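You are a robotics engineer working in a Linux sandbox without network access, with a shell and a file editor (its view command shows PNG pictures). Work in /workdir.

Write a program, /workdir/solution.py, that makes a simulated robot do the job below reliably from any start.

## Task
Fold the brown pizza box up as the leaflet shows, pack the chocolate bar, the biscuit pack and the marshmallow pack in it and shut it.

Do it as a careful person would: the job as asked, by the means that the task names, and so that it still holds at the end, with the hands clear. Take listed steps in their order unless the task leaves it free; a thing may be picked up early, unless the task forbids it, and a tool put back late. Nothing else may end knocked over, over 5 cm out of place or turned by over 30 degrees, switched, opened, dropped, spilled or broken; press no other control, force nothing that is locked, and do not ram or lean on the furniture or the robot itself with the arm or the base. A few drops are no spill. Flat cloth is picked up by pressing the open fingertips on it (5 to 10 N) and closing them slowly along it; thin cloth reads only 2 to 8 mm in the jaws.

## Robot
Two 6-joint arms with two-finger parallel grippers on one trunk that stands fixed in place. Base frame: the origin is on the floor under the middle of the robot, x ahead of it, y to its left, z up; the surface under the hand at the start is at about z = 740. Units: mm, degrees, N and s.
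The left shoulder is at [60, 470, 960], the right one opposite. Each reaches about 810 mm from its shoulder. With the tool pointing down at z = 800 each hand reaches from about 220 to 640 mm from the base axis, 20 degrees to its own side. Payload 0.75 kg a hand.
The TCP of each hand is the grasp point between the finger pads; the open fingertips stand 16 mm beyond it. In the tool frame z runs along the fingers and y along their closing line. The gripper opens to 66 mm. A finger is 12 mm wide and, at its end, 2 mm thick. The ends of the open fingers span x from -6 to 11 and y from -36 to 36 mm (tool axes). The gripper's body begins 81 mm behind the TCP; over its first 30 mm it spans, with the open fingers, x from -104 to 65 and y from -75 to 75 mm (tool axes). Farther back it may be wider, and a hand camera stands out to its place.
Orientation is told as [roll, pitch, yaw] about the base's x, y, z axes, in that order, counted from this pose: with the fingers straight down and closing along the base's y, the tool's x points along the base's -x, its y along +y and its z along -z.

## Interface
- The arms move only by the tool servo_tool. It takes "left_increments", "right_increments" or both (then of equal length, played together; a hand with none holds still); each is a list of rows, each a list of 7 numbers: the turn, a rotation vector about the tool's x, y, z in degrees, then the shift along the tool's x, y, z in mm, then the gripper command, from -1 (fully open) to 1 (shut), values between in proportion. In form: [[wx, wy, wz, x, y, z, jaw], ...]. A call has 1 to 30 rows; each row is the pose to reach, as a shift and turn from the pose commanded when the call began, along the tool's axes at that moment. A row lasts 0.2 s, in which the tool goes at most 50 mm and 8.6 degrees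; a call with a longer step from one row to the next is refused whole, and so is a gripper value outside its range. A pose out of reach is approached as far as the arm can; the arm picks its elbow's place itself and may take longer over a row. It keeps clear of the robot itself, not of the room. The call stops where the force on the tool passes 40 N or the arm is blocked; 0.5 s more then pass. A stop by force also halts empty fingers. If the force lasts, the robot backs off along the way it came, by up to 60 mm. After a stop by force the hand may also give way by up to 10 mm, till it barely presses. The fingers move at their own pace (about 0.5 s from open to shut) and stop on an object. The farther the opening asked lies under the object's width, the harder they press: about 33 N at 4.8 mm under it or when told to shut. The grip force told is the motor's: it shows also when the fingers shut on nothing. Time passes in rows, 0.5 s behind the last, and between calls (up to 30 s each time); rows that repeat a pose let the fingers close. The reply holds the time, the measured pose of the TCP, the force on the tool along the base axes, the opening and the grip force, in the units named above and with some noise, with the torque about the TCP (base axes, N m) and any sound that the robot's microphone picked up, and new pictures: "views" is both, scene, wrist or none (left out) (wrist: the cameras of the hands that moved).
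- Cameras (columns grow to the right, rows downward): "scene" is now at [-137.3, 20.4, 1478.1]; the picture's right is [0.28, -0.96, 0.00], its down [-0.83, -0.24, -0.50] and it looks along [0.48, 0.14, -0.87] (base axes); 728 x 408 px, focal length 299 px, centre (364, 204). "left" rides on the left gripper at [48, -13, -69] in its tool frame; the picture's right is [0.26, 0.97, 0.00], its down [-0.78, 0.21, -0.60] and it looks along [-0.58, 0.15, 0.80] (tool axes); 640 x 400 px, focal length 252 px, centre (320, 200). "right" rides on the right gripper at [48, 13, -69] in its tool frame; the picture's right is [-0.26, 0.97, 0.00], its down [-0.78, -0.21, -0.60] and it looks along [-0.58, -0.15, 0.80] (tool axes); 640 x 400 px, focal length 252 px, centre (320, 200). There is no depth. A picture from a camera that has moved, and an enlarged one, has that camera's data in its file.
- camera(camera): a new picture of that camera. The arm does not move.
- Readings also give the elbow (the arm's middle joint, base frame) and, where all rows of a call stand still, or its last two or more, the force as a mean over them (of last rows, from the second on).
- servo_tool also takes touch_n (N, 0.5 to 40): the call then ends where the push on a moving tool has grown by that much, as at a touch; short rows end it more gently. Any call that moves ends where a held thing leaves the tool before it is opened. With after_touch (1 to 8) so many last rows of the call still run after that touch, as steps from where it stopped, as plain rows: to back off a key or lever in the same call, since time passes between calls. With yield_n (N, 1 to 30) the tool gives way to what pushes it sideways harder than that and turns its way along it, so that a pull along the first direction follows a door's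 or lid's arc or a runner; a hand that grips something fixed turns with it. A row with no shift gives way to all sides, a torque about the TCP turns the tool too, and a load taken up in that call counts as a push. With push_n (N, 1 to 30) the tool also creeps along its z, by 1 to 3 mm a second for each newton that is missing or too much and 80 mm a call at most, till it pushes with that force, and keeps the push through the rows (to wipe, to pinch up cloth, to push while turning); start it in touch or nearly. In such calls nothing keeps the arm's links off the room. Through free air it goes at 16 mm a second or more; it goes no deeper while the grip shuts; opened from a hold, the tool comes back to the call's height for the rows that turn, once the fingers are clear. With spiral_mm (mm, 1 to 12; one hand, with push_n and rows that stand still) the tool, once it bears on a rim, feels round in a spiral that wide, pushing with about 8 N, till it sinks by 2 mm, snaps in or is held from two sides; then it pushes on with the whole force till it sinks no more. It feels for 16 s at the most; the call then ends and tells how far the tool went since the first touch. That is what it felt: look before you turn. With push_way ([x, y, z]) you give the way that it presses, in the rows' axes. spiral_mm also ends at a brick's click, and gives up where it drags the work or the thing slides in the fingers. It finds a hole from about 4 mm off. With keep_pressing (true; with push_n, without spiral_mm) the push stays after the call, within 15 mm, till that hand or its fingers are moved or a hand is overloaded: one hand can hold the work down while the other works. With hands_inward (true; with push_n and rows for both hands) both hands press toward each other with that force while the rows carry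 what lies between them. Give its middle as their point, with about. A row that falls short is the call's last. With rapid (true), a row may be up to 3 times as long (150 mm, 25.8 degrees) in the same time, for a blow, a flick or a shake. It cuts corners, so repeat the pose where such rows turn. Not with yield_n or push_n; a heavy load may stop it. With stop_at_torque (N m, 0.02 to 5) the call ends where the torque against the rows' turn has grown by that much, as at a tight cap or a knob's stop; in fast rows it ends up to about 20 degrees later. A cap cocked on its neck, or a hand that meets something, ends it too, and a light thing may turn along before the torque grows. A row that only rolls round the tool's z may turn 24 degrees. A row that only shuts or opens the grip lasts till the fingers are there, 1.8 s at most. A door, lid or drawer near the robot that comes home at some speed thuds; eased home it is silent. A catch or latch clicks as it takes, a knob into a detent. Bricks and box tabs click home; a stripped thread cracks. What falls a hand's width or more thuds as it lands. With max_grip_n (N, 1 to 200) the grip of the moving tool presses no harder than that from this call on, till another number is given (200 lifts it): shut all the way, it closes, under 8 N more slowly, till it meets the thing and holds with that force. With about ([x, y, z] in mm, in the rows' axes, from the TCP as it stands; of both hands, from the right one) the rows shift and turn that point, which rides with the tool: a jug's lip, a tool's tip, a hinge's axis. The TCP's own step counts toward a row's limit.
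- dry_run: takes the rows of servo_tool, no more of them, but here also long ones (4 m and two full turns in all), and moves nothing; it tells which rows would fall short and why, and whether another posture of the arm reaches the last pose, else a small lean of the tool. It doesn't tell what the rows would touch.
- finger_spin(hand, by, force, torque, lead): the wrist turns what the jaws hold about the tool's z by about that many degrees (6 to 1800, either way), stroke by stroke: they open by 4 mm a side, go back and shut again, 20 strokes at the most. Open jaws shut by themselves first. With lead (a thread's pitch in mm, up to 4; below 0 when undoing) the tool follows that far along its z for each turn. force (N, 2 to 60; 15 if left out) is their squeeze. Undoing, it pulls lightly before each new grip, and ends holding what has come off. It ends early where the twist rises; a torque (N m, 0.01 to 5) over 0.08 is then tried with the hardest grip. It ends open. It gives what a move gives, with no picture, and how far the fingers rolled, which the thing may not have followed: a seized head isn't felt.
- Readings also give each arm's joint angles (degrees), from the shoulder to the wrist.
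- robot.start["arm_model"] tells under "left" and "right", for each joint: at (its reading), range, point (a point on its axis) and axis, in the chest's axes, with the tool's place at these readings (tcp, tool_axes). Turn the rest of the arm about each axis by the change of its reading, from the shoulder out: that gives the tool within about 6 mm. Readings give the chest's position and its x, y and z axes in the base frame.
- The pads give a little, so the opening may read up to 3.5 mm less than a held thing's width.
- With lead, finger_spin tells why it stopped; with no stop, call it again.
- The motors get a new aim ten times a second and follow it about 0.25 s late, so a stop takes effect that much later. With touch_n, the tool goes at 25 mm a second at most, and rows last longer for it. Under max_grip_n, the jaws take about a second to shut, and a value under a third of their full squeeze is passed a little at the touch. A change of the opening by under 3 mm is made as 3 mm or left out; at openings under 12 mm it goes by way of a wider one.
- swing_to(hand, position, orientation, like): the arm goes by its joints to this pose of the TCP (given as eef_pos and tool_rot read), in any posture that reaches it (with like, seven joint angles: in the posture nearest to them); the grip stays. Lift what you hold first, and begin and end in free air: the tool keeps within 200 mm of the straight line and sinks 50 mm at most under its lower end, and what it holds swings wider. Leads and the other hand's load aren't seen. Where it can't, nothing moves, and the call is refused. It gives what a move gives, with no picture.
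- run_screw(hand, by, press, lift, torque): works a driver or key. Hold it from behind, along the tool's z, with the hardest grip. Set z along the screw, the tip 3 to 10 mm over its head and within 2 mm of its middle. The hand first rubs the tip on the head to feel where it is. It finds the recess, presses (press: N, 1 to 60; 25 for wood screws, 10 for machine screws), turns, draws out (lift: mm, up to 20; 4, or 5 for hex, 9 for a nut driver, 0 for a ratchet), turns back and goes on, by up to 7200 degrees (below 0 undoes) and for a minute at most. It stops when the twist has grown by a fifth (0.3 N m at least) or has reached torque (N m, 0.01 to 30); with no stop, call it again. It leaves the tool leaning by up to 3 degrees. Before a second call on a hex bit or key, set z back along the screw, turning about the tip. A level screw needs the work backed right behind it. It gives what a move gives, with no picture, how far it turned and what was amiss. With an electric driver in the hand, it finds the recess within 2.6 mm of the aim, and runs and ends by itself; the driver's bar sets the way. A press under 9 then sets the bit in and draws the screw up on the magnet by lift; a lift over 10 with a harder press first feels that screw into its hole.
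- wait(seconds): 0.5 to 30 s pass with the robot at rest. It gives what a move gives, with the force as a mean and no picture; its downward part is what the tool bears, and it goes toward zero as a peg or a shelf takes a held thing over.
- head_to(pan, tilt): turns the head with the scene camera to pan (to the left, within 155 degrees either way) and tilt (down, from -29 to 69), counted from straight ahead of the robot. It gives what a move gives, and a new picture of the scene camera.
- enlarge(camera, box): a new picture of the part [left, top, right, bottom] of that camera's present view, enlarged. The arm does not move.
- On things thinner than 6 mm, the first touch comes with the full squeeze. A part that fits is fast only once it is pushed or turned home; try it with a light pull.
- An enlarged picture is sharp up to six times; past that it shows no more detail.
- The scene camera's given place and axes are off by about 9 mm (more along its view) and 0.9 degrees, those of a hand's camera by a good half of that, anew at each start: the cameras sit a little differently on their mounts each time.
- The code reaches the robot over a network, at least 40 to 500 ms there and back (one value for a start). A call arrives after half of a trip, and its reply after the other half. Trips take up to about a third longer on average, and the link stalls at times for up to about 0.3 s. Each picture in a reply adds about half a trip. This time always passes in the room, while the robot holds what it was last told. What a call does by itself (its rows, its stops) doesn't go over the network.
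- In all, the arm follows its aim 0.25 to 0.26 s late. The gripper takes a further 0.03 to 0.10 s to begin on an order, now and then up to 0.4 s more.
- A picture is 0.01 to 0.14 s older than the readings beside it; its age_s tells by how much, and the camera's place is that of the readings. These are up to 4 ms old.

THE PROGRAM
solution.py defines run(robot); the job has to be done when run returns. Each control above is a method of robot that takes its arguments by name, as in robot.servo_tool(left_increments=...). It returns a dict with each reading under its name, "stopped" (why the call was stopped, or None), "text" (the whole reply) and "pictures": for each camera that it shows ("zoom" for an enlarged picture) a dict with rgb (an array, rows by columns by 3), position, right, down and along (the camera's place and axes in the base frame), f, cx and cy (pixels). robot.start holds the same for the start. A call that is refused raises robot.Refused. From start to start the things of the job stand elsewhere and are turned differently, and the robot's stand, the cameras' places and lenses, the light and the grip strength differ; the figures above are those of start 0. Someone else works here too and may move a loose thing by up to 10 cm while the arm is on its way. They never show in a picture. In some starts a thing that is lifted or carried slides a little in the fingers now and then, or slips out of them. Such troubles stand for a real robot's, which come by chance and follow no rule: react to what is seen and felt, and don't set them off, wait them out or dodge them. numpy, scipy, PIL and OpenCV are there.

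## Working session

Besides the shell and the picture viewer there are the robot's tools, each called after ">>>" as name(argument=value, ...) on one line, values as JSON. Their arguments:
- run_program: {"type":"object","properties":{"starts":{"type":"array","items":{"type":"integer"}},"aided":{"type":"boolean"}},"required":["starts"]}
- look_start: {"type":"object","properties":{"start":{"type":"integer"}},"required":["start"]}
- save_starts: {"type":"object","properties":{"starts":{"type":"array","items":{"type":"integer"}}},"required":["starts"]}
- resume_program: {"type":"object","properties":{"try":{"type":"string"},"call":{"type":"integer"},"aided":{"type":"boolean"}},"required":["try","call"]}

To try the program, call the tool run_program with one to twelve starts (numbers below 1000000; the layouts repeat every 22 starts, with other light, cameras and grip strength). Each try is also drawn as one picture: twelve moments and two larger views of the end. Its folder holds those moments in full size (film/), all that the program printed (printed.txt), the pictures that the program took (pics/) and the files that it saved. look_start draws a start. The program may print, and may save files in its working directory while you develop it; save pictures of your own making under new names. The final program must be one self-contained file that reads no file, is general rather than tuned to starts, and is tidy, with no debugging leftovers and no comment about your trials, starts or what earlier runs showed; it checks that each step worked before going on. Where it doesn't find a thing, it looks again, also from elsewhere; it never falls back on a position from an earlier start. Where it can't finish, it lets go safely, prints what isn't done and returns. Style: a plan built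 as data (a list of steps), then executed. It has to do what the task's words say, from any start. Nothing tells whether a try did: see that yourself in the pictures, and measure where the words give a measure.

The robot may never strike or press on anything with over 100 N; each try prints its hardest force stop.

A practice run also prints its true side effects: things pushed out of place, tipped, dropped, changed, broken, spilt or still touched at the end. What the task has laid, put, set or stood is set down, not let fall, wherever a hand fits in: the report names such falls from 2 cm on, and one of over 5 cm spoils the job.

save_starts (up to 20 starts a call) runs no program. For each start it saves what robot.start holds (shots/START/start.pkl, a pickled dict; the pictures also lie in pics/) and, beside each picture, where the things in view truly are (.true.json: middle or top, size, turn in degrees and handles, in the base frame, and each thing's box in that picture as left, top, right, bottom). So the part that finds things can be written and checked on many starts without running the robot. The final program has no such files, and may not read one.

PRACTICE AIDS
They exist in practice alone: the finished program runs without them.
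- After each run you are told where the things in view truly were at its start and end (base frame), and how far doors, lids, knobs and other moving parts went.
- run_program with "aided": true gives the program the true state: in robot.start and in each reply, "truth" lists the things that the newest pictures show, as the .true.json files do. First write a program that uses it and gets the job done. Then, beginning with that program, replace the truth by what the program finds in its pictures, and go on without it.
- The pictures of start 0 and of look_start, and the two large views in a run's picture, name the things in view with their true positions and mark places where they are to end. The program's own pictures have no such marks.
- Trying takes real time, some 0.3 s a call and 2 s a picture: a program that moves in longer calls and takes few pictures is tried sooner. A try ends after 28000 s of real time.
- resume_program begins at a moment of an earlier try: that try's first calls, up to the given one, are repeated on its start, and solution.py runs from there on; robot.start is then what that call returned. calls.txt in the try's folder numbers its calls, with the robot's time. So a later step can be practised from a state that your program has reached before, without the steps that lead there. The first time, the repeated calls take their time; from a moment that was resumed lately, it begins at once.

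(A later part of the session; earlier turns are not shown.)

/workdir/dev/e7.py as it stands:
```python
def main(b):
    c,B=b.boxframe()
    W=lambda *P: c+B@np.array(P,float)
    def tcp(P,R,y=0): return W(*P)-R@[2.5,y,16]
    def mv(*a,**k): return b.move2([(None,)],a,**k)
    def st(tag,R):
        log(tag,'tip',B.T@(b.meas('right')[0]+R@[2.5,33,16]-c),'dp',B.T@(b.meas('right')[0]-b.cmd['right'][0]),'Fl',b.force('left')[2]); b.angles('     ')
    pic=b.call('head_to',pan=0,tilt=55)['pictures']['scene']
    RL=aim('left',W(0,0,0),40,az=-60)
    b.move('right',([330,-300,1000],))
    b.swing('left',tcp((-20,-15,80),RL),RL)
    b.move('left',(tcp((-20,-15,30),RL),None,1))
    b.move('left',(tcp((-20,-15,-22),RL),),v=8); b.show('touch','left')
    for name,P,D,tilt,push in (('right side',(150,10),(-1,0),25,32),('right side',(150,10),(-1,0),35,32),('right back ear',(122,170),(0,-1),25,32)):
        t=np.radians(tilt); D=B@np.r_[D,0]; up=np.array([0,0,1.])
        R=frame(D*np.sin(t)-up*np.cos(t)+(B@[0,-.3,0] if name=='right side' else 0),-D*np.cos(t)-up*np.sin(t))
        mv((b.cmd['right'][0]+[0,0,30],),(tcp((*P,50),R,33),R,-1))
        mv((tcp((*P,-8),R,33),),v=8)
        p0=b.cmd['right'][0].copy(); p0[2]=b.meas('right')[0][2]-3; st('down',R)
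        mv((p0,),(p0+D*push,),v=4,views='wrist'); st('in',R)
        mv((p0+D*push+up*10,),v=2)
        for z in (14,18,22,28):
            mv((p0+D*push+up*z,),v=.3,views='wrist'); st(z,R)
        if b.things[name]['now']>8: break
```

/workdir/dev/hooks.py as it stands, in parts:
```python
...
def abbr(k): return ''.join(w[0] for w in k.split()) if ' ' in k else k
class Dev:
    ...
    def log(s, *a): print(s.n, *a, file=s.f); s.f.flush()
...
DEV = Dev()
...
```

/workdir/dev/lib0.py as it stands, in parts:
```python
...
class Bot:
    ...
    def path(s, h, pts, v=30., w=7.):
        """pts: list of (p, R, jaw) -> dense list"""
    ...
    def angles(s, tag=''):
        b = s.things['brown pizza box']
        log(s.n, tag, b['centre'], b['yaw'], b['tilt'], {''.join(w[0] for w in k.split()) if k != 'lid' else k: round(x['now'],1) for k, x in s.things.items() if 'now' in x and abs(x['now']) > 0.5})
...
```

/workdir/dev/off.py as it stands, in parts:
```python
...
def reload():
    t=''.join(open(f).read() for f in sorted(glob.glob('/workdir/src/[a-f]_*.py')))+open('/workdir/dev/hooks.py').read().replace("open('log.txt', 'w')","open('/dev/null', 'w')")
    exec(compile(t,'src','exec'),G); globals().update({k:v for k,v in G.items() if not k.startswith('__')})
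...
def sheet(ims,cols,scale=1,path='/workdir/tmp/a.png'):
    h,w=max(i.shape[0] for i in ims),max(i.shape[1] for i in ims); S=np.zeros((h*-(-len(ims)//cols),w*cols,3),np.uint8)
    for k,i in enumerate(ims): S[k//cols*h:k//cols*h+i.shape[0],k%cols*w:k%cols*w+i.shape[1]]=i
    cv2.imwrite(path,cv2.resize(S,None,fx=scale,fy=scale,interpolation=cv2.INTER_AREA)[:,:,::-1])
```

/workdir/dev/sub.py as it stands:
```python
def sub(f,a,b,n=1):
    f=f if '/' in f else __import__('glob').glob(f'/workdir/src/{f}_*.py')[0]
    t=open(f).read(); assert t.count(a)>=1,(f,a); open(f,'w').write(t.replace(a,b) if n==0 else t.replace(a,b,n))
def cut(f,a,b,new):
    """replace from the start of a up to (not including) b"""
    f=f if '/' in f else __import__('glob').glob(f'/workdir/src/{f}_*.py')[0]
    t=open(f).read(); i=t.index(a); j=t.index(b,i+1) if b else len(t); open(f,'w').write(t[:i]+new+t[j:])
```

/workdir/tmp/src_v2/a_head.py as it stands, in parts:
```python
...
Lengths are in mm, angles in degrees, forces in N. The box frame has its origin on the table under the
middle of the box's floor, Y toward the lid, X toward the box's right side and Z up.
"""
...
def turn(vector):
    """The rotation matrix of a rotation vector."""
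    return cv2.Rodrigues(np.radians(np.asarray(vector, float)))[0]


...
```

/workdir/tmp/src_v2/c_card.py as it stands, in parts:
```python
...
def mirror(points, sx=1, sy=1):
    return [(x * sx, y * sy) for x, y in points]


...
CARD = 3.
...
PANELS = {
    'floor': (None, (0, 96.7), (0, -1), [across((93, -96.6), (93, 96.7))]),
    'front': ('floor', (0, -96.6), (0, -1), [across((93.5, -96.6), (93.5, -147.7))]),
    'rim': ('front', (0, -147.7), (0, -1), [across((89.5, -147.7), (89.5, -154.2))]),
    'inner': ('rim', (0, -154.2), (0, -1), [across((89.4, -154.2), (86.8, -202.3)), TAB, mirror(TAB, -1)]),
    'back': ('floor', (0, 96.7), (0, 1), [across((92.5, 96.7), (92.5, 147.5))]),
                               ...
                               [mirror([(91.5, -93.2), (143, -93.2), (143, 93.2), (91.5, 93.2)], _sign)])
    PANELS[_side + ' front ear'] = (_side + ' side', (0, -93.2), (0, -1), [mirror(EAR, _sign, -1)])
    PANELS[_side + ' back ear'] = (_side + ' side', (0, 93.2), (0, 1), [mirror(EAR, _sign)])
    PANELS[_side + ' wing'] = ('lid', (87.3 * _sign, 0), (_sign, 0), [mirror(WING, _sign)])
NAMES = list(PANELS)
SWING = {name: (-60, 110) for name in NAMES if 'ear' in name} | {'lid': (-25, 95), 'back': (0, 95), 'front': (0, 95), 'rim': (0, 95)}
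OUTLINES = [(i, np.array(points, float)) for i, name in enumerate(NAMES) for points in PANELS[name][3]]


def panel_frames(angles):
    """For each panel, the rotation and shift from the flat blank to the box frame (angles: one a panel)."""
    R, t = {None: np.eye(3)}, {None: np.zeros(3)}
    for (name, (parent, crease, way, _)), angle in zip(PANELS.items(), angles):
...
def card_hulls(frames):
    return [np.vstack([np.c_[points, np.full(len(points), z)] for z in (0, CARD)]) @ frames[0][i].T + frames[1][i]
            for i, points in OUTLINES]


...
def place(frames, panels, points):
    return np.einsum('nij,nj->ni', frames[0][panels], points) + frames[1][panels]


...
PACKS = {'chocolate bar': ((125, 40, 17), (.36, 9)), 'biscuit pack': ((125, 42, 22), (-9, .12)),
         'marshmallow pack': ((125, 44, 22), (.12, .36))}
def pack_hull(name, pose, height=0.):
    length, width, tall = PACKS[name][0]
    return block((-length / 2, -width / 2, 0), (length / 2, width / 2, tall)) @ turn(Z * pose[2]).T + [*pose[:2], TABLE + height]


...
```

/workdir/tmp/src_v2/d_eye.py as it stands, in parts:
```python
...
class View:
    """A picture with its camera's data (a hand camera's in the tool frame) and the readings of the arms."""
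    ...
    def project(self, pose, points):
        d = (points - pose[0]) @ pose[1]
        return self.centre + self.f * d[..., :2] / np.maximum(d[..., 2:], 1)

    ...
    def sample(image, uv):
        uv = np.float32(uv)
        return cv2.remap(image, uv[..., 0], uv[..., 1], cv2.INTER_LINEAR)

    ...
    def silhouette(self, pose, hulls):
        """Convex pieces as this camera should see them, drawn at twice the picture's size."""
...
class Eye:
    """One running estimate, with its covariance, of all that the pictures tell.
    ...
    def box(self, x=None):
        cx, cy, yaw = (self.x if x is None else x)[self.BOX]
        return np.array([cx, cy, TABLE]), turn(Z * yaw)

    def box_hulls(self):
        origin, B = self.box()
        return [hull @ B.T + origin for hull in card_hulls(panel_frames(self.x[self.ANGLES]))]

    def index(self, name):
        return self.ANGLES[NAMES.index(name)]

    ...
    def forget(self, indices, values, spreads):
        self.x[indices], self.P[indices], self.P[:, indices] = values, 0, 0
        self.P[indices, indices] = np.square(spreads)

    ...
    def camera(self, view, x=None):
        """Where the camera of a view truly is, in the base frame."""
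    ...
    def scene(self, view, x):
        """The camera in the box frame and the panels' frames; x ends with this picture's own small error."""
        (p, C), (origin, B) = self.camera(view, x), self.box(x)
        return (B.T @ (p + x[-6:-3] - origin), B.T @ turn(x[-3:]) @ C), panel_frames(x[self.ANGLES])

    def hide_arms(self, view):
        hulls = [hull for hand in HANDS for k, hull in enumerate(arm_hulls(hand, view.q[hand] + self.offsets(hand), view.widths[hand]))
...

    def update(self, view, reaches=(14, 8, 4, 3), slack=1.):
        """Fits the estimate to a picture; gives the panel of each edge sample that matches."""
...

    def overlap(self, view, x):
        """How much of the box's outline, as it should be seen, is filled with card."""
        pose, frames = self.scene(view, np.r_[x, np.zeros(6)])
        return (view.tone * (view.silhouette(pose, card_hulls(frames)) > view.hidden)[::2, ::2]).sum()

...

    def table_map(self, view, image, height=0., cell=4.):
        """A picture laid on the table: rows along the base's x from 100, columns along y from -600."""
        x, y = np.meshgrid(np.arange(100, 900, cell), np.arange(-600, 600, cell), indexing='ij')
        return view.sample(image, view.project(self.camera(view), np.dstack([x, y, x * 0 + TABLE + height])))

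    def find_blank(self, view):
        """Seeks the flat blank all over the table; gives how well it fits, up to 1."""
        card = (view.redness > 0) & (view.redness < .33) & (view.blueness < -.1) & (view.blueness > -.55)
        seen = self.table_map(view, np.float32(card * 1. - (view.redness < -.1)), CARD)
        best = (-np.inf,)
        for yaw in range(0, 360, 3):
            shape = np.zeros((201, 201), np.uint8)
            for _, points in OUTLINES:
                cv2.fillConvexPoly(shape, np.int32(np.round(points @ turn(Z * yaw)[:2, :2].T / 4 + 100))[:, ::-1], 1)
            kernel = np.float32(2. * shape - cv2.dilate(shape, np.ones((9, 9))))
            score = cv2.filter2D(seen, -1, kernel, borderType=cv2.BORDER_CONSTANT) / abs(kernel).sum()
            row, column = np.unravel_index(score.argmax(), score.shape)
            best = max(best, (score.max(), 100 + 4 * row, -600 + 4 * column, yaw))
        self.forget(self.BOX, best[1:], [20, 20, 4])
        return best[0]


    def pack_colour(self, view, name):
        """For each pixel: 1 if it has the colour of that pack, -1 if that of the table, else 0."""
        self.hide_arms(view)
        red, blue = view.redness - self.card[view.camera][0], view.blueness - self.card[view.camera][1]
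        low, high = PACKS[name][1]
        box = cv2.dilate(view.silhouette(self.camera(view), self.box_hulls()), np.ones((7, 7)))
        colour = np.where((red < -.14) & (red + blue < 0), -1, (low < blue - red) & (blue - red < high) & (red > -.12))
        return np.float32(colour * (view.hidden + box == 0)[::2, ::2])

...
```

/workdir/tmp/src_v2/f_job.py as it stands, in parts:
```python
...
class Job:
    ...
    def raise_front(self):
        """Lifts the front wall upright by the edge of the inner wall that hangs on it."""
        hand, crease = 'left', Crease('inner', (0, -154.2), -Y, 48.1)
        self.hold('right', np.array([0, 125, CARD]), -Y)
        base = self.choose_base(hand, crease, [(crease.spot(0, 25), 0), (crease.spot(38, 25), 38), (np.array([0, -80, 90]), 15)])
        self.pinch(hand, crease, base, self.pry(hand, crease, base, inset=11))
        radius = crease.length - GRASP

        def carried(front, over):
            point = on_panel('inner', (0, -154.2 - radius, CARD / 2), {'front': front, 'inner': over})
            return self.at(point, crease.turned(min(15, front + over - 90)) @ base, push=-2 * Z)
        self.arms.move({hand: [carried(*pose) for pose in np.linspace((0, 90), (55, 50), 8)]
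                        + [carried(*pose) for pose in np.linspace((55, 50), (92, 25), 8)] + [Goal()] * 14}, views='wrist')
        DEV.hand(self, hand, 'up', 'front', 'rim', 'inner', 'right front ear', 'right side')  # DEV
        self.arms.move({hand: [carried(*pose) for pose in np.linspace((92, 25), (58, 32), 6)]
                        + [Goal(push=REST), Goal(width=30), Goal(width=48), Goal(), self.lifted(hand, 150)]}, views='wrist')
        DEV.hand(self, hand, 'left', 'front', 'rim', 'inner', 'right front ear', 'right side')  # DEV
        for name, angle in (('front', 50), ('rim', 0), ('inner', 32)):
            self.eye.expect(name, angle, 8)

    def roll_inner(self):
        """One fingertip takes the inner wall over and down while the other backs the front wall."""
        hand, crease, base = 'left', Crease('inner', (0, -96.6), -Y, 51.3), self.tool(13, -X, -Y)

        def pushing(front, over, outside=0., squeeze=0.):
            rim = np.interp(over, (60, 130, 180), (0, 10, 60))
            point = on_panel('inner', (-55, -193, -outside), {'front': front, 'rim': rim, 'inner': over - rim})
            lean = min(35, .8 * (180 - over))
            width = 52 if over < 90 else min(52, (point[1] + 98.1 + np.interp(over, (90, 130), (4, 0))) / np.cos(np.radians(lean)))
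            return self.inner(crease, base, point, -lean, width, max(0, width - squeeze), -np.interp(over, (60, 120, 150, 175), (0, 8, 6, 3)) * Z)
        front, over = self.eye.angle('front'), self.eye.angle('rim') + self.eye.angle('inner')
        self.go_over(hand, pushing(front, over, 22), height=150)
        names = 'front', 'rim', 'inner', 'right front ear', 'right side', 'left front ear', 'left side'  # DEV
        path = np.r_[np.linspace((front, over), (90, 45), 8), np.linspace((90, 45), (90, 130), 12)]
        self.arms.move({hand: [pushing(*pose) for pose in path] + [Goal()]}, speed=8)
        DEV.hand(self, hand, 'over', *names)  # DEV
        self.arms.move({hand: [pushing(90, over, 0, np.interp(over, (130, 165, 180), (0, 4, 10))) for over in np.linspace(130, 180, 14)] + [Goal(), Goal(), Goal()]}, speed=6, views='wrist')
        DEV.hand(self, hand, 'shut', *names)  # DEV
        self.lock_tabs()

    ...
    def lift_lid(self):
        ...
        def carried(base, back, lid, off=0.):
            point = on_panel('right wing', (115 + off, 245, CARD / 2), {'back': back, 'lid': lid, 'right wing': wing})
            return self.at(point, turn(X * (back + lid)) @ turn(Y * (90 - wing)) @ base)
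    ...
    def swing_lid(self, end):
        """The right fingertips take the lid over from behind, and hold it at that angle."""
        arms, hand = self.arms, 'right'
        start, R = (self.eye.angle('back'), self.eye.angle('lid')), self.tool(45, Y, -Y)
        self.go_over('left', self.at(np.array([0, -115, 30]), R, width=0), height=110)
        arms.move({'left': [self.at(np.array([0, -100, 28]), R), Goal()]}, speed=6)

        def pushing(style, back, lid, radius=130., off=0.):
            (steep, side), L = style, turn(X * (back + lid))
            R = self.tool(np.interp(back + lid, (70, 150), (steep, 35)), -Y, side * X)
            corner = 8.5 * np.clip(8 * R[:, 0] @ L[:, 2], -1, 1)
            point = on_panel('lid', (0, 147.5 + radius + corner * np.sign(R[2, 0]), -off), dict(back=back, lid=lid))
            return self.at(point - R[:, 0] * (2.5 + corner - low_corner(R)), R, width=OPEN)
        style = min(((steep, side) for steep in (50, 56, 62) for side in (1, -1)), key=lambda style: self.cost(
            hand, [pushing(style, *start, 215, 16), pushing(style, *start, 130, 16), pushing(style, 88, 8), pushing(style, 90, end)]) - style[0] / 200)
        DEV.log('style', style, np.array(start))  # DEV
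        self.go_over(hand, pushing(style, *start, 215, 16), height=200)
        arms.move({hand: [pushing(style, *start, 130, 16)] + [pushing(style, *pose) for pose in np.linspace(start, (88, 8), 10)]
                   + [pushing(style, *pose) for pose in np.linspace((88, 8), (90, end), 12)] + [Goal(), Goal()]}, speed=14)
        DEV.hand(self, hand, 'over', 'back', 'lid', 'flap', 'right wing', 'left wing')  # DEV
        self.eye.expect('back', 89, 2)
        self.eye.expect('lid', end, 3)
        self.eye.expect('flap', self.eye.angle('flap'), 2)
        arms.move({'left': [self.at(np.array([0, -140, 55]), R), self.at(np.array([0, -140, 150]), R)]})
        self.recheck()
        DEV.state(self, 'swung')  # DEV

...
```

```bash
cd /workdir && cat dev/off.py; ls runs/05[1-9]*/v*scene.pkl runs/06*/v*scene.pkl | wc -l; cat > tmp/fl.py <<'E'
import sys; sys.path.insert(0,'/workdir/dev')
import glob,pickle,numpy as np,cv2
exec(''.join(open(f).read() for f in sorted(glob.glob('/workdir/src/[a-f]_*.py'))))
np.set_printoptions(precision=1,suppress=True,linewidth=200)
def load(f):
    d=pickle.load(open(f,'rb')); p=dict(d['picture']); p['rgb']=cv2.imdecode(p['rgb'],1); e=Eye(); vars(e).update(d['eye']); return d,View(d['camera'],p,d['reply']),e
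CUT={'side':((143,-85),(143,85)),'front ear':((141.1,-103),(141.1,-131)),'back ear':((141.1,103),(141.1,131)),'wing':((130.5,210),(130.5,303))}
def scan(e,view,name,angles):
    sign=1 if 'right' in name else -1
    a,b=np.array(CUT[name.split(' ',1)[1]])*[sign,1]
    pts=np.c_[np.linspace(a,b,40),np.full(40,1.5)]
    L=np.log(view.rgb.astype(np.float32).sum(2)+18)
    rough=cv2.GaussianBlur(abs(cv2.GaussianBlur(L,(0,0),.7)-cv2.GaussianBlur(L,(0,0),1.6)),(0,0),1.)
    out=[]
    for g in angles:
        x=np.r_[e.x,np.zeros(6)]; x[e.index(name)]=g; pose,fr=e.scene(view,x)
        uv=view.project(pose,place(fr,[NAMES.index(name)]*40,pts))
        out.append(np.mean(np.minimum(view.sample(rough,uv[None]),.06)))
    return np.array(out)
for f in sorted(glob.glob('/workdir/runs/05[1-9]*/v*scene.pkl')+glob.glob('/workdir/runs/06[0-5]*/v*scene.pkl'))[::3]:
    d,v,e=load(f); e.update(v,(24,14,8,4,3)); row=f[14:17]+f[-14:-10]+f' {e.share:.2f}'
    for name in ['right side','left side','right front ear','right back ear','left front ear','left back ear','right wing','left wing']:
        t=d['things'].get(name,{}).get('now',np.nan)
        if not t>40 : continue
        A=np.arange(30,126,1.); s=scan(e,v,name,A); row+=f" | {''.join(w[0] for w in name.split())} {t:.0f}:{A[s.argmax()]:.0f} {1000*s.max():.0f}/{1000*np.median(s):.0f}"
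    print(row)
E
python3 tmp/fl.py
```

```text
"""offline vision: from off import *"""
import glob,pickle,json,sys,os,numpy as np,cv2
G={}
def reload():
    t=''.join(open(f).read() for f in sorted(glob.glob('/workdir/src/[a-f]_*.py')))+open('/workdir/dev/hooks.py').read().replace("open('log.txt', 'w')","open('/dev/null', 'w')")
    exec(compile(t,'src','exec'),G); globals().update({k:v for k,v in G.items() if not k.startswith('__')})
reload()
def load(path):
    d=pickle.load(open(path,'rb')); d['picture']['rgb']=cv2.imdecode(d['picture']['rgb'],-1)
    e=Eye(); vars(e).update(d['eye']); return d,e,View(d['camera'],d['picture'],d['reply'])
def views(run): return sorted(glob.glob(f'/workdir/runs/{run}*/v[0-9]*.pkl'))
def overlay(e):
    view,x,goal,miss=e.last; im=np.uint8(255*(view.rgb/255.)**.7).copy(); pose,fr=e.scene(view,x); im[view.hidden[::2,::2]>0,2]|=64
    for i,P in OUTLINES:
        Q=np.c_[P,np.full(len(P),1.5)]@fr[0][i].T+fr[1][i]
        if ((Q-pose[0])@pose[1][:,2]>10).all(): cv2.polylines(im,[np.int32(view.project(pose,Q)*4)],True,(255,0,255),1,cv2.LINE_AA,2)
    for u,m in zip(goal,miss): cv2.circle(im,tuple(np.int32(u+.5).tolist()),1,(255,255,0) if abs(m)<1.5 else (255,0,0),-1)
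    return im
def sheet(ims,cols,scale=1,path='/workdir/tmp/a.png'):
    h,w=max(i.shape[0] for i in ims),max(i.shape[1] for i in ims); S=np.zeros((h*-(-len(ims)//cols),w*cols,3),np.uint8)
    for k,i in enumerate(ims): S[k//cols*h:k//cols*h+i.shape[0],k%cols*w:k%cols*w+i.shape[1]]=i
    cv2.imwrite(path,cv2.resize(S,None,fx=scale,fy=scale,interpolation=cv2.INTER_AREA)[:,:,::-1])
77
051v050 0.93 | rs 96:94 60/9
053v144 0.95 | rs 86:84 60/10 | ls 85:87 60/7 | rbe 84:81 60/14 | lfe 84:82 60/17 | lbe 87:84 60/17
054v159 0.95 | rs 86:56 60/9 | ls 85:86 60/7 | rbe 84:81 60/12 | lfe 84:83 60/12 | lbe 87:84 60/15
055v225 0.80 | rs 90:88 60/9 | ls 90:91 59/6 | rfe 88:115 47/12 | rbe 84:82 60/13 | lfe 88:117 29/5 | lbe 87:84 60/12
058v279 0.05 | rs 90:60 18/13 | ls 90:107 13/11 | rfe 90:74 17/14 | rbe 85:106 50/15 | lfe 90:34 60/6 | lbe 87:84 60/32
059v292 0.89 | rs 90:87 60/8 | ls 90:91 60/6 | rfe 90:101 48/17 | rbe 84:84 60/16 | lfe 90:104 55/18 | lbe 87:86 60/14
060v322 0.88 | rs 90:56 60/8 | ls 90:91 60/6 | rfe 90:98 48/16 | rbe 84:83 60/13 | lfe 90:104 60/14 | lbe 87:86 60/11
060v352 0.88 | rs 90:87 60/8 | ls 90:91 60/6 | rfe 90:98 48/15 | rbe 84:83 60/11 | lfe 90:99 55/19 | lbe 87:86 60/12 | rw 97:54 60/9
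061v380 0.89 | rs 90:87 60/8 | ls 90:91 60/6 | rfe 90:97 48/18 | rbe 84:83 60/17 | lfe 90:104 58/17 | lbe 87:86 60/10 | rw 96:56 60/9 | lw 99:100 60/6
062v402 0.01 | rs 89:35 6/5 | ls 90:124 47/29 | rfe 90:49 6/5 | rbe 84:47 7/6 | lfe 90:105 57/6 | lbe 87:125 29/14 | rw 96:35 32/14 | lw 99:120 14/11
062v419 0.08 | rs 89:125 7/5 | ls 90:70 6/5 | rfe 90:117 6/5 | rbe 84:68 15/8 | lfe 90:32 6/5 | lbe 87:34 27/22 | rw 96:58 43/15 | lw 99:125 18/14
062v433 0.11 | rs 89:86 44/9 | ls 90:122 6/5 | rfe 90:57 13/6 | rbe 84:91 19/15 | lfe 90:30 11/5 | lbe 87:53 27/21 | rw 96:58 51/13 | lw 99:121 21/17
063v412 0.79 | rs 89:87 60/8 | ls 90:90 50/19 | rfe 90:97 51/19 | rbe 84:83 60/16 | lfe 90:79 42/25 | lbe 87:86 60/17 | rw 96:95 60/6 | lw 99:99 60/5
063v429 0.83 | rs 89:86 60/15 | ls 90:91 60/6 | rfe 90:97 49/17 | rbe 84:83 60/18 | lfe 90:105 59/17 | lbe 87:86 60/16 | rw 96:95 60/6 | lw 99:98 60/5
064v297 0.87 | rs 90:87 60/9 | ls 90:92 60/6 | rfe 90:104 55/21 | rbe 84:83 60/14 | lfe 90:103 60/16 | lbe 87:87 60/11
064v321 0.86 | rs 90:87 60/8 | ls 90:91 60/6 | rfe 90:98 53/17 | rbe 84:83 60/12 | lfe 90:101 59/18 | lbe 87:86 60/11
064v348 0.90 | rs 90:87 60/8 | ls 90:92 60/6 | rfe 90:97 52/15 | rbe 84:83 60/13 | lfe 90:102 55/19 | lbe 87:86 60/11 | lw 97:99 60/5
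065v358 0.94 | rs 90:87 60/8 | ls 90:91 60/7 | rfe 90:97 51/17 | rbe 84:83 60/12 | lfe 90:100 59/19 | lbe 87:86 60/11 | lw 97:100 60/6
065v387 0.85 | rs 90:87 60/9 | ls 90:93 43/25 | rfe 90:98 58/21 | rbe 84:83 60/10 | lfe 90:53 50/41 | lbe 87:86 60/10 | rw 98:55 59/15 | lw 97:96 60/6
065v406 0.90 | rs 90:87 60/8 | ls 90:91 60/7 | rfe 90:107 38/21 | rbe 84:83 60/14 | lfe 90:102 60/17 | lbe 87:86 60/17 | rw 98:97 60/6 | lw 97:97 60/6
065v423 0.90 | rs 90:87 60/10 | ls 90:90 39/29 | rfe 90:106 42/22 | rbe 84:83 60/13 | lfe 90:97 60/29 | lbe 87:86 60/20 | rw 98:96 60/7 | lw 97:97 60/6
065v440 0.45 | rs 90:87 60/16 | ls 90:91 60/7 | rfe 90:96 52/24 | rbe 86:85 60/26 | lfe 90:102 59/19 | lbe 87:85 60/18 | rw 98:124 48/35 | lw 97:30 16/13
065v464 0.67 | rs 90:87 60/12 | ls 90:91 60/7 | rfe 90:97 50/17 | rbe 86:85 60/20 | lfe 90:106 60/16 | lbe 87:86 60/14 | rw 98:116 60/9 | lw 97:44 60/13
```

```bash
cd /workdir && python3 - <<'E'
import sys; sys.path.insert(0,'dev')
from sub import *
sub('c','''NAMES = list(PANELS)
''','''NAMES = list(PANELS)
# A stretch of the cut edge that faces up when a panel stands: its ends on the flat blank.
CUT_EDGES = {'flap': [(-68, 372.7), (68, 372.7)]}
for _sign, _side in ((1, 'right'), (-1, 'left')):
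    for _part, _ends in (('side', [(143, -85), (143, 85)]), ('front ear', [(141.1, -103), (141.1, -131)]),
                         ('back ear', [(141.1, 103), (141.1, 131)]), ('wing', [(130.5, 210), (130.5, 303)])):
        CUT_EDGES[f'{_side} {_part}'] = mirror(_ends, _sign)
''')
cut('d','    def overlap(self','    def table_map','''    def flutes(self, view, name, angles):
        """The angle, among these, at which the panel's cut edge shows its flutes best; None if it shows at none."""
        ends = np.c_[CUT_EDGES[name], [CARD / 2] * 2]
        points = np.linspace(*ends, int(np.linalg.norm(ends[1] - ends[0])))
        light, x, ripple = np.log(view.smooth.sum(2)), np.r_[self.x, np.zeros(6)], []
        for x[self.index(name)] in angles:
            pose, frames = self.scene(view, x)
            uv = view.project(pose, place(frames, [NAMES.index(name)] * len(points), points))[None]
            line, seen = view.sample(light, uv)[0], view.sample(view.hidden, 2 * uv)[0] == 0
            swing = np.minimum(abs(line - cv2.blur(line, (1, 9))[:, 0]), .2)
            ripple.append((swing * seen).sum() / max(seen.sum(), 20))
        ripple = np.array(ripple)
        weight = np.maximum(ripple - .6 * ripple.max(), 0) * (abs(angles - angles[ripple.argmax()]) < 8)
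        self.ripple = ripple  # DEV
        if ripple.max() > max(.02, 3 * np.median(ripple)):
            return weight @ angles / weight.sum()

    def overlap(self, view, x):
        """How much of the box's outline, as it should be seen, is filled with card."""
        pose, frames = self.scene(view, np.r_[x, np.zeros(6)])
        return (view.tone * (view.silhouette(pose, card_hulls(frames)) > view.hidden)[::2, ::2]).sum()

    def search(self, view, names, shift):
        """Tries the box in many places and these creases at many angles, for a start from which a fit succeeds."""
        self.hide_arms(view)
        steps = [([self.index(name)], np.arange(*SWING.get(name, (-5, 125)), 5.)[:, None], 0) for name in names]
        if {'back', 'lid'} <= set(names):
            steps.insert(0, ([self.index('back'), self.index('lid')], np.mgrid[0:91:10, -10:91:10].reshape(2, -1).T, 0))
        steps += [([i], np.linspace(-span, span, 13)[:, None], 1) for i, span in zip(self.BOX, (shift, shift, shift / 4))]
        for _ in range(3):
            for i, values, relative in steps:
                tries = np.tile(self.x, (len(values) + 1, 1))
                tries[1:, i] = values + relative * self.x[i]
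                self.x = max(tries, key=lambda x: self.overlap(view, x) - view.f / 2400 * abs(x[i] - self.x[i]).sum())

''')
cut('d','    def find_blank','    def pack_colour','''    def find_box(self, view, turns):
        """Seeks the box all over the table, folded as it is thought to be and turned by these angles; gives the fit, up to 1."""
        self.hide_arms(view)
        card = (view.redness > 0) & (view.redness < .33) & (view.blueness < -.1) & (view.blueness > -.55)
        seen = self.table_map(view, np.float32((card * 1. - (view.redness < -.1)) * (view.hidden[::2, ::2] == 0)), CARD)
        lens, hulls = self.camera(view)[0] - self.box()[0] - CARD * Z, card_hulls(panel_frames(self.x[self.ANGLES]))
        best = (-np.inf,)
        for yaw in self.x[self.BOX[2]] + turns:
            shape = np.zeros((201, 201), np.uint8)
            for hull in hulls:
                rays = hull @ turn(Z * yaw).T - CARD * Z - lens
                shadow = lens[:2] - rays[:, :2] * lens[2] / rays[:, 2:]
                cv2.fillConvexPoly(shape, cv2.convexHull(np.int32(np.round(shadow[:, ::-1] / 4 + 100))), 1)
            kernel = np.float32(2. * shape - cv2.dilate(shape, np.ones((9, 9))))
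            score = cv2.filter2D(seen, -1, kernel, borderType=cv2.BORDER_CONSTANT) / abs(kernel).sum()
            row, column = np.unravel_index(score.argmax(), score.shape)
            best = max(best, (score.max(), 100 + 4 * row, -600 + 4 * column, yaw))
        self.forget(self.BOX, best[1:], [20, 20, 4])
        return best[0]

''')
E
cat > tmp/fl.py <<'E'
import sys; sys.path.insert(0,'/workdir/dev')
from off import *
for f in sorted(glob.glob('/workdir/runs/05[1-9]*/v*scene.pkl')+glob.glob('/workdir/runs/06[0-5]*/v*scene.pkl'))[1::4]:
    d,e,v=load(f); e.update(v,(24,14,8,4,3)); row=f[14:17]+f[-14:-10]+f' {e.share:.2f}'
    for name in CUT_EDGES:
        t=d['things'].get(name,{}).get('now',np.nan)
        if not t>15 : continue
        a=e.flutes(v,name,np.arange(10,126,1.)); row+=f" | {abbr(name)} {t:.0f}:{a or 0:.0f} {1000*e.ripple.max():.0f}/{1000*np.median(e.ripple):.0f}"
    print(row)
E
python3 tmp/fl.py
```

```text
051v092 0.84 | rs 96:93 124/11 | ls 94:95 114/6
054v152 0.96 | rs 86:84 129/11 | rbe 84:84 128/13 | ls 85:86 99/6 | lfe 84:87 136/6 | lbe 87:86 130/7
055v225 0.80 | rs 90:88 139/12 | rfe 88:114 99/20 | rbe 84:84 144/14 | ls 90:92 129/7 | lfe 88:122 55/7 | lbe 87:86 163/9
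058v313 0.17 | flap 89:0 17/11 | rs 90:0 27/18 | rfe 90:31 78/13 | rbe 84:61 94/29 | rw 89:0 22/9 | ls 90:0 17/12 | lfe 90:14 50/7 | lbe 86:0 90/46
060v320 0.85 | flap 98:121 28/9 | rs 90:87 146/11 | rfe 90:11 44/14 | rbe 84:85 143/12 | ls 90:91 125/7 | lfe 90:110 43/10 | lbe 87:88 161/8
060v352 0.88 | flap 97:0 29/13 | rs 90:87 147/12 | rfe 90:0 39/13 | rbe 84:85 154/11 | rw 97:95 150/11 | ls 90:91 134/7 | lfe 90:110 43/14 | lbe 87:88 159/10
061v386 0.88 | flap 97:49 46/4 | rs 90:87 145/12 | rfe 90:0 46/20 | rbe 84:85 157/11 | rw 96:95 156/10 | ls 90:91 123/8 | lfe 90:0 0/0 | lbe 87:88 152/8 | lw 99:99 139/6
062v414 0.06 | flap 97:0 38/19 | rs 89:0 8/6 | rfe 90:12 49/6 | rbe 84:0 29/14 | rw 96:0 51/25 | ls 90:0 19/7 | lfe 90:0 0/0 | lbe 87:0 47/28 | lw 99:0 39/20
062v433 0.11 | flap 97:0 32/12 | rs 89:120 74/7 | rfe 90:0 11/7 | rbe 84:0 58/43 | rw 96:0 74/26 | ls 90:0 7/6 | lfe 90:0 6/4 | lbe 87:0 82/49 | lw 99:0 34/22
063v417 0.83 | flap 97:0 20/14 | rs 89:87 144/12 | rfe 90:0 40/15 | rbe 84:85 145/16 | rw 96:95 147/10 | ls 90:91 119/6 | lfe 90:115 38/10 | lbe 87:88 160/22 | lw 99:98 135/6
063v452 0.63 | flap 97:82 50/7 | rs 90:87 145/13 | rfe 90:106 48/12 | rbe 89:0 51/36 | rw 96:103 59/15 | ls 90:0 59/36 | lfe 90:107 125/13 | lbe 89:113 64/20 | lw 99:0 66/52
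064v321 0.86 | flap 52:0 21/9 | rs 90:87 145/12 | rfe 90:0 57/19 | rbe 84:85 138/13 | ls 90:91 129/6 | lfe 90:108 53/8 | lbe 87:88 155/8
064v363 0.92 | flap 52:0 0/0 | rs 90:87 144/12 | rfe 90:0 50/19 | rbe 84:85 150/12 | rw 20:17 165/12 | ls 90:91 124/6 | lfe 90:105 38/10 | lbe 87:88 164/7 | lw 97:98 130/6
065v382 0.91 | flap 52:0 20/9 | rs 90:87 142/11 | rfe 90:107 43/13 | rbe 84:85 149/11 | rw 98:96 134/10 | ls 90:91 122/6 | lfe 90:111 41/9 | lbe 87:88 153/8 | lw 97:97 130/5
065v406 0.90 | flap 52:0 18/7 | rs 90:87 142/11 | rfe 90:0 42/16 | rbe 84:85 151/16 | rw 98:97 140/10 | ls 90:91 122/7 | lfe 90:106 53/14 | lbe 87:89 165/18 | lw 97:96 135/7
065v428 0.92 | flap 52:0 19/7 | rs 90:87 144/11 | rfe 90:107 44/12 | rbe 84:85 153/18 | rw 98:97 136/10 | ls 90:91 121/7 | lfe 90:103 31/10 | lbe 87:89 163/21 | lw 97:96 130/6
065v444 0.43 | flap 18:0 39/36 | rs 90:87 125/12 | rfe 90:107 36/12 | rbe 87:0 95/62 | rw 98:0 105/64 | ls 90:91 109/7 | lfe 90:117 40/10 | lbe 88:88 129/36 | lw 97:0 43/37
```

```bash
cd /workdir && python3 - <<'E'
import sys; sys.path.insert(0,'dev')
from sub import *
sub('c',"CUT_EDGES = {'flap': [(-68, 372.7), (68, 372.7)]}","CUT_EDGES = {}")
sub('d',"max(.02, 3 * np.median(ripple))","max(.055, 4 * np.median(ripple))")
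E
cat > tmp/fl.py <<'E'
import sys; sys.path.insert(0,'/workdir/dev')
from off import *
d,e,v=load(glob.glob('/workdir/runs/065*/v428_scene.pkl')[0]); e.update(v,(24,14,8,4,3))
red,blue=v.redness-e.card['scene'][0],v.blueness-e.card['scene'][1]
cam=e.camera(v); allp=0
for k in PACKS:
    t=d['things'][k]; m=v.silhouette(cam,[pack_hull(k,np.array([t['centre'][0]+1,t['centre'][1]-5,t['yaw']]),3)])[::2,::2]>0; allp=allp|cv2.dilate(np.uint8(m),np.ones((15,15)))
    print(k,*[np.percentile(a[m],[10,30,50,70,90]).round(2).tolist() for a in (red,blue,blue-red)])
m=(v.silhouette(cam,e.box_hulls())[::2,::2]>0)&(allp==0)
print('box',*[np.percentile(a[m],[1,5,50,95,99]).round(2).tolist() for a in (red,blue,blue-red)])
sheet([v.rgb,np.dstack([np.uint8(np.clip(128+(blue-red)*200,0,255))]*3)],2)
E
python3 tmp/fl.py
```

```text
chocolate bar [-0.11, -0.08, -0.06, -0.01, 0.01] [-0.26, 0.05, 0.36, 0.51, 0.57] [-0.25, 0.09, 0.45, 0.58, 0.64]
biscuit pack [-0.02, -0.01, -0.0, 0.03, 0.09] [-0.3, -0.26, -0.18, -0.05, 0.35] [-0.31, -0.25, -0.18, -0.07, 0.29]
marshmallow pack [-0.04, 0.05, 0.08, 0.09, 0.12] [0.02, 0.29, 0.34, 0.35, 0.36] [0.03, 0.23, 0.26, 0.28, 0.32]
box [-0.13, -0.04, 0.0, 0.03, 0.05] [-0.07, -0.03, 0.0, 0.06, 0.08] [-0.12, -0.06, 0.0, 0.1, 0.18]
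```

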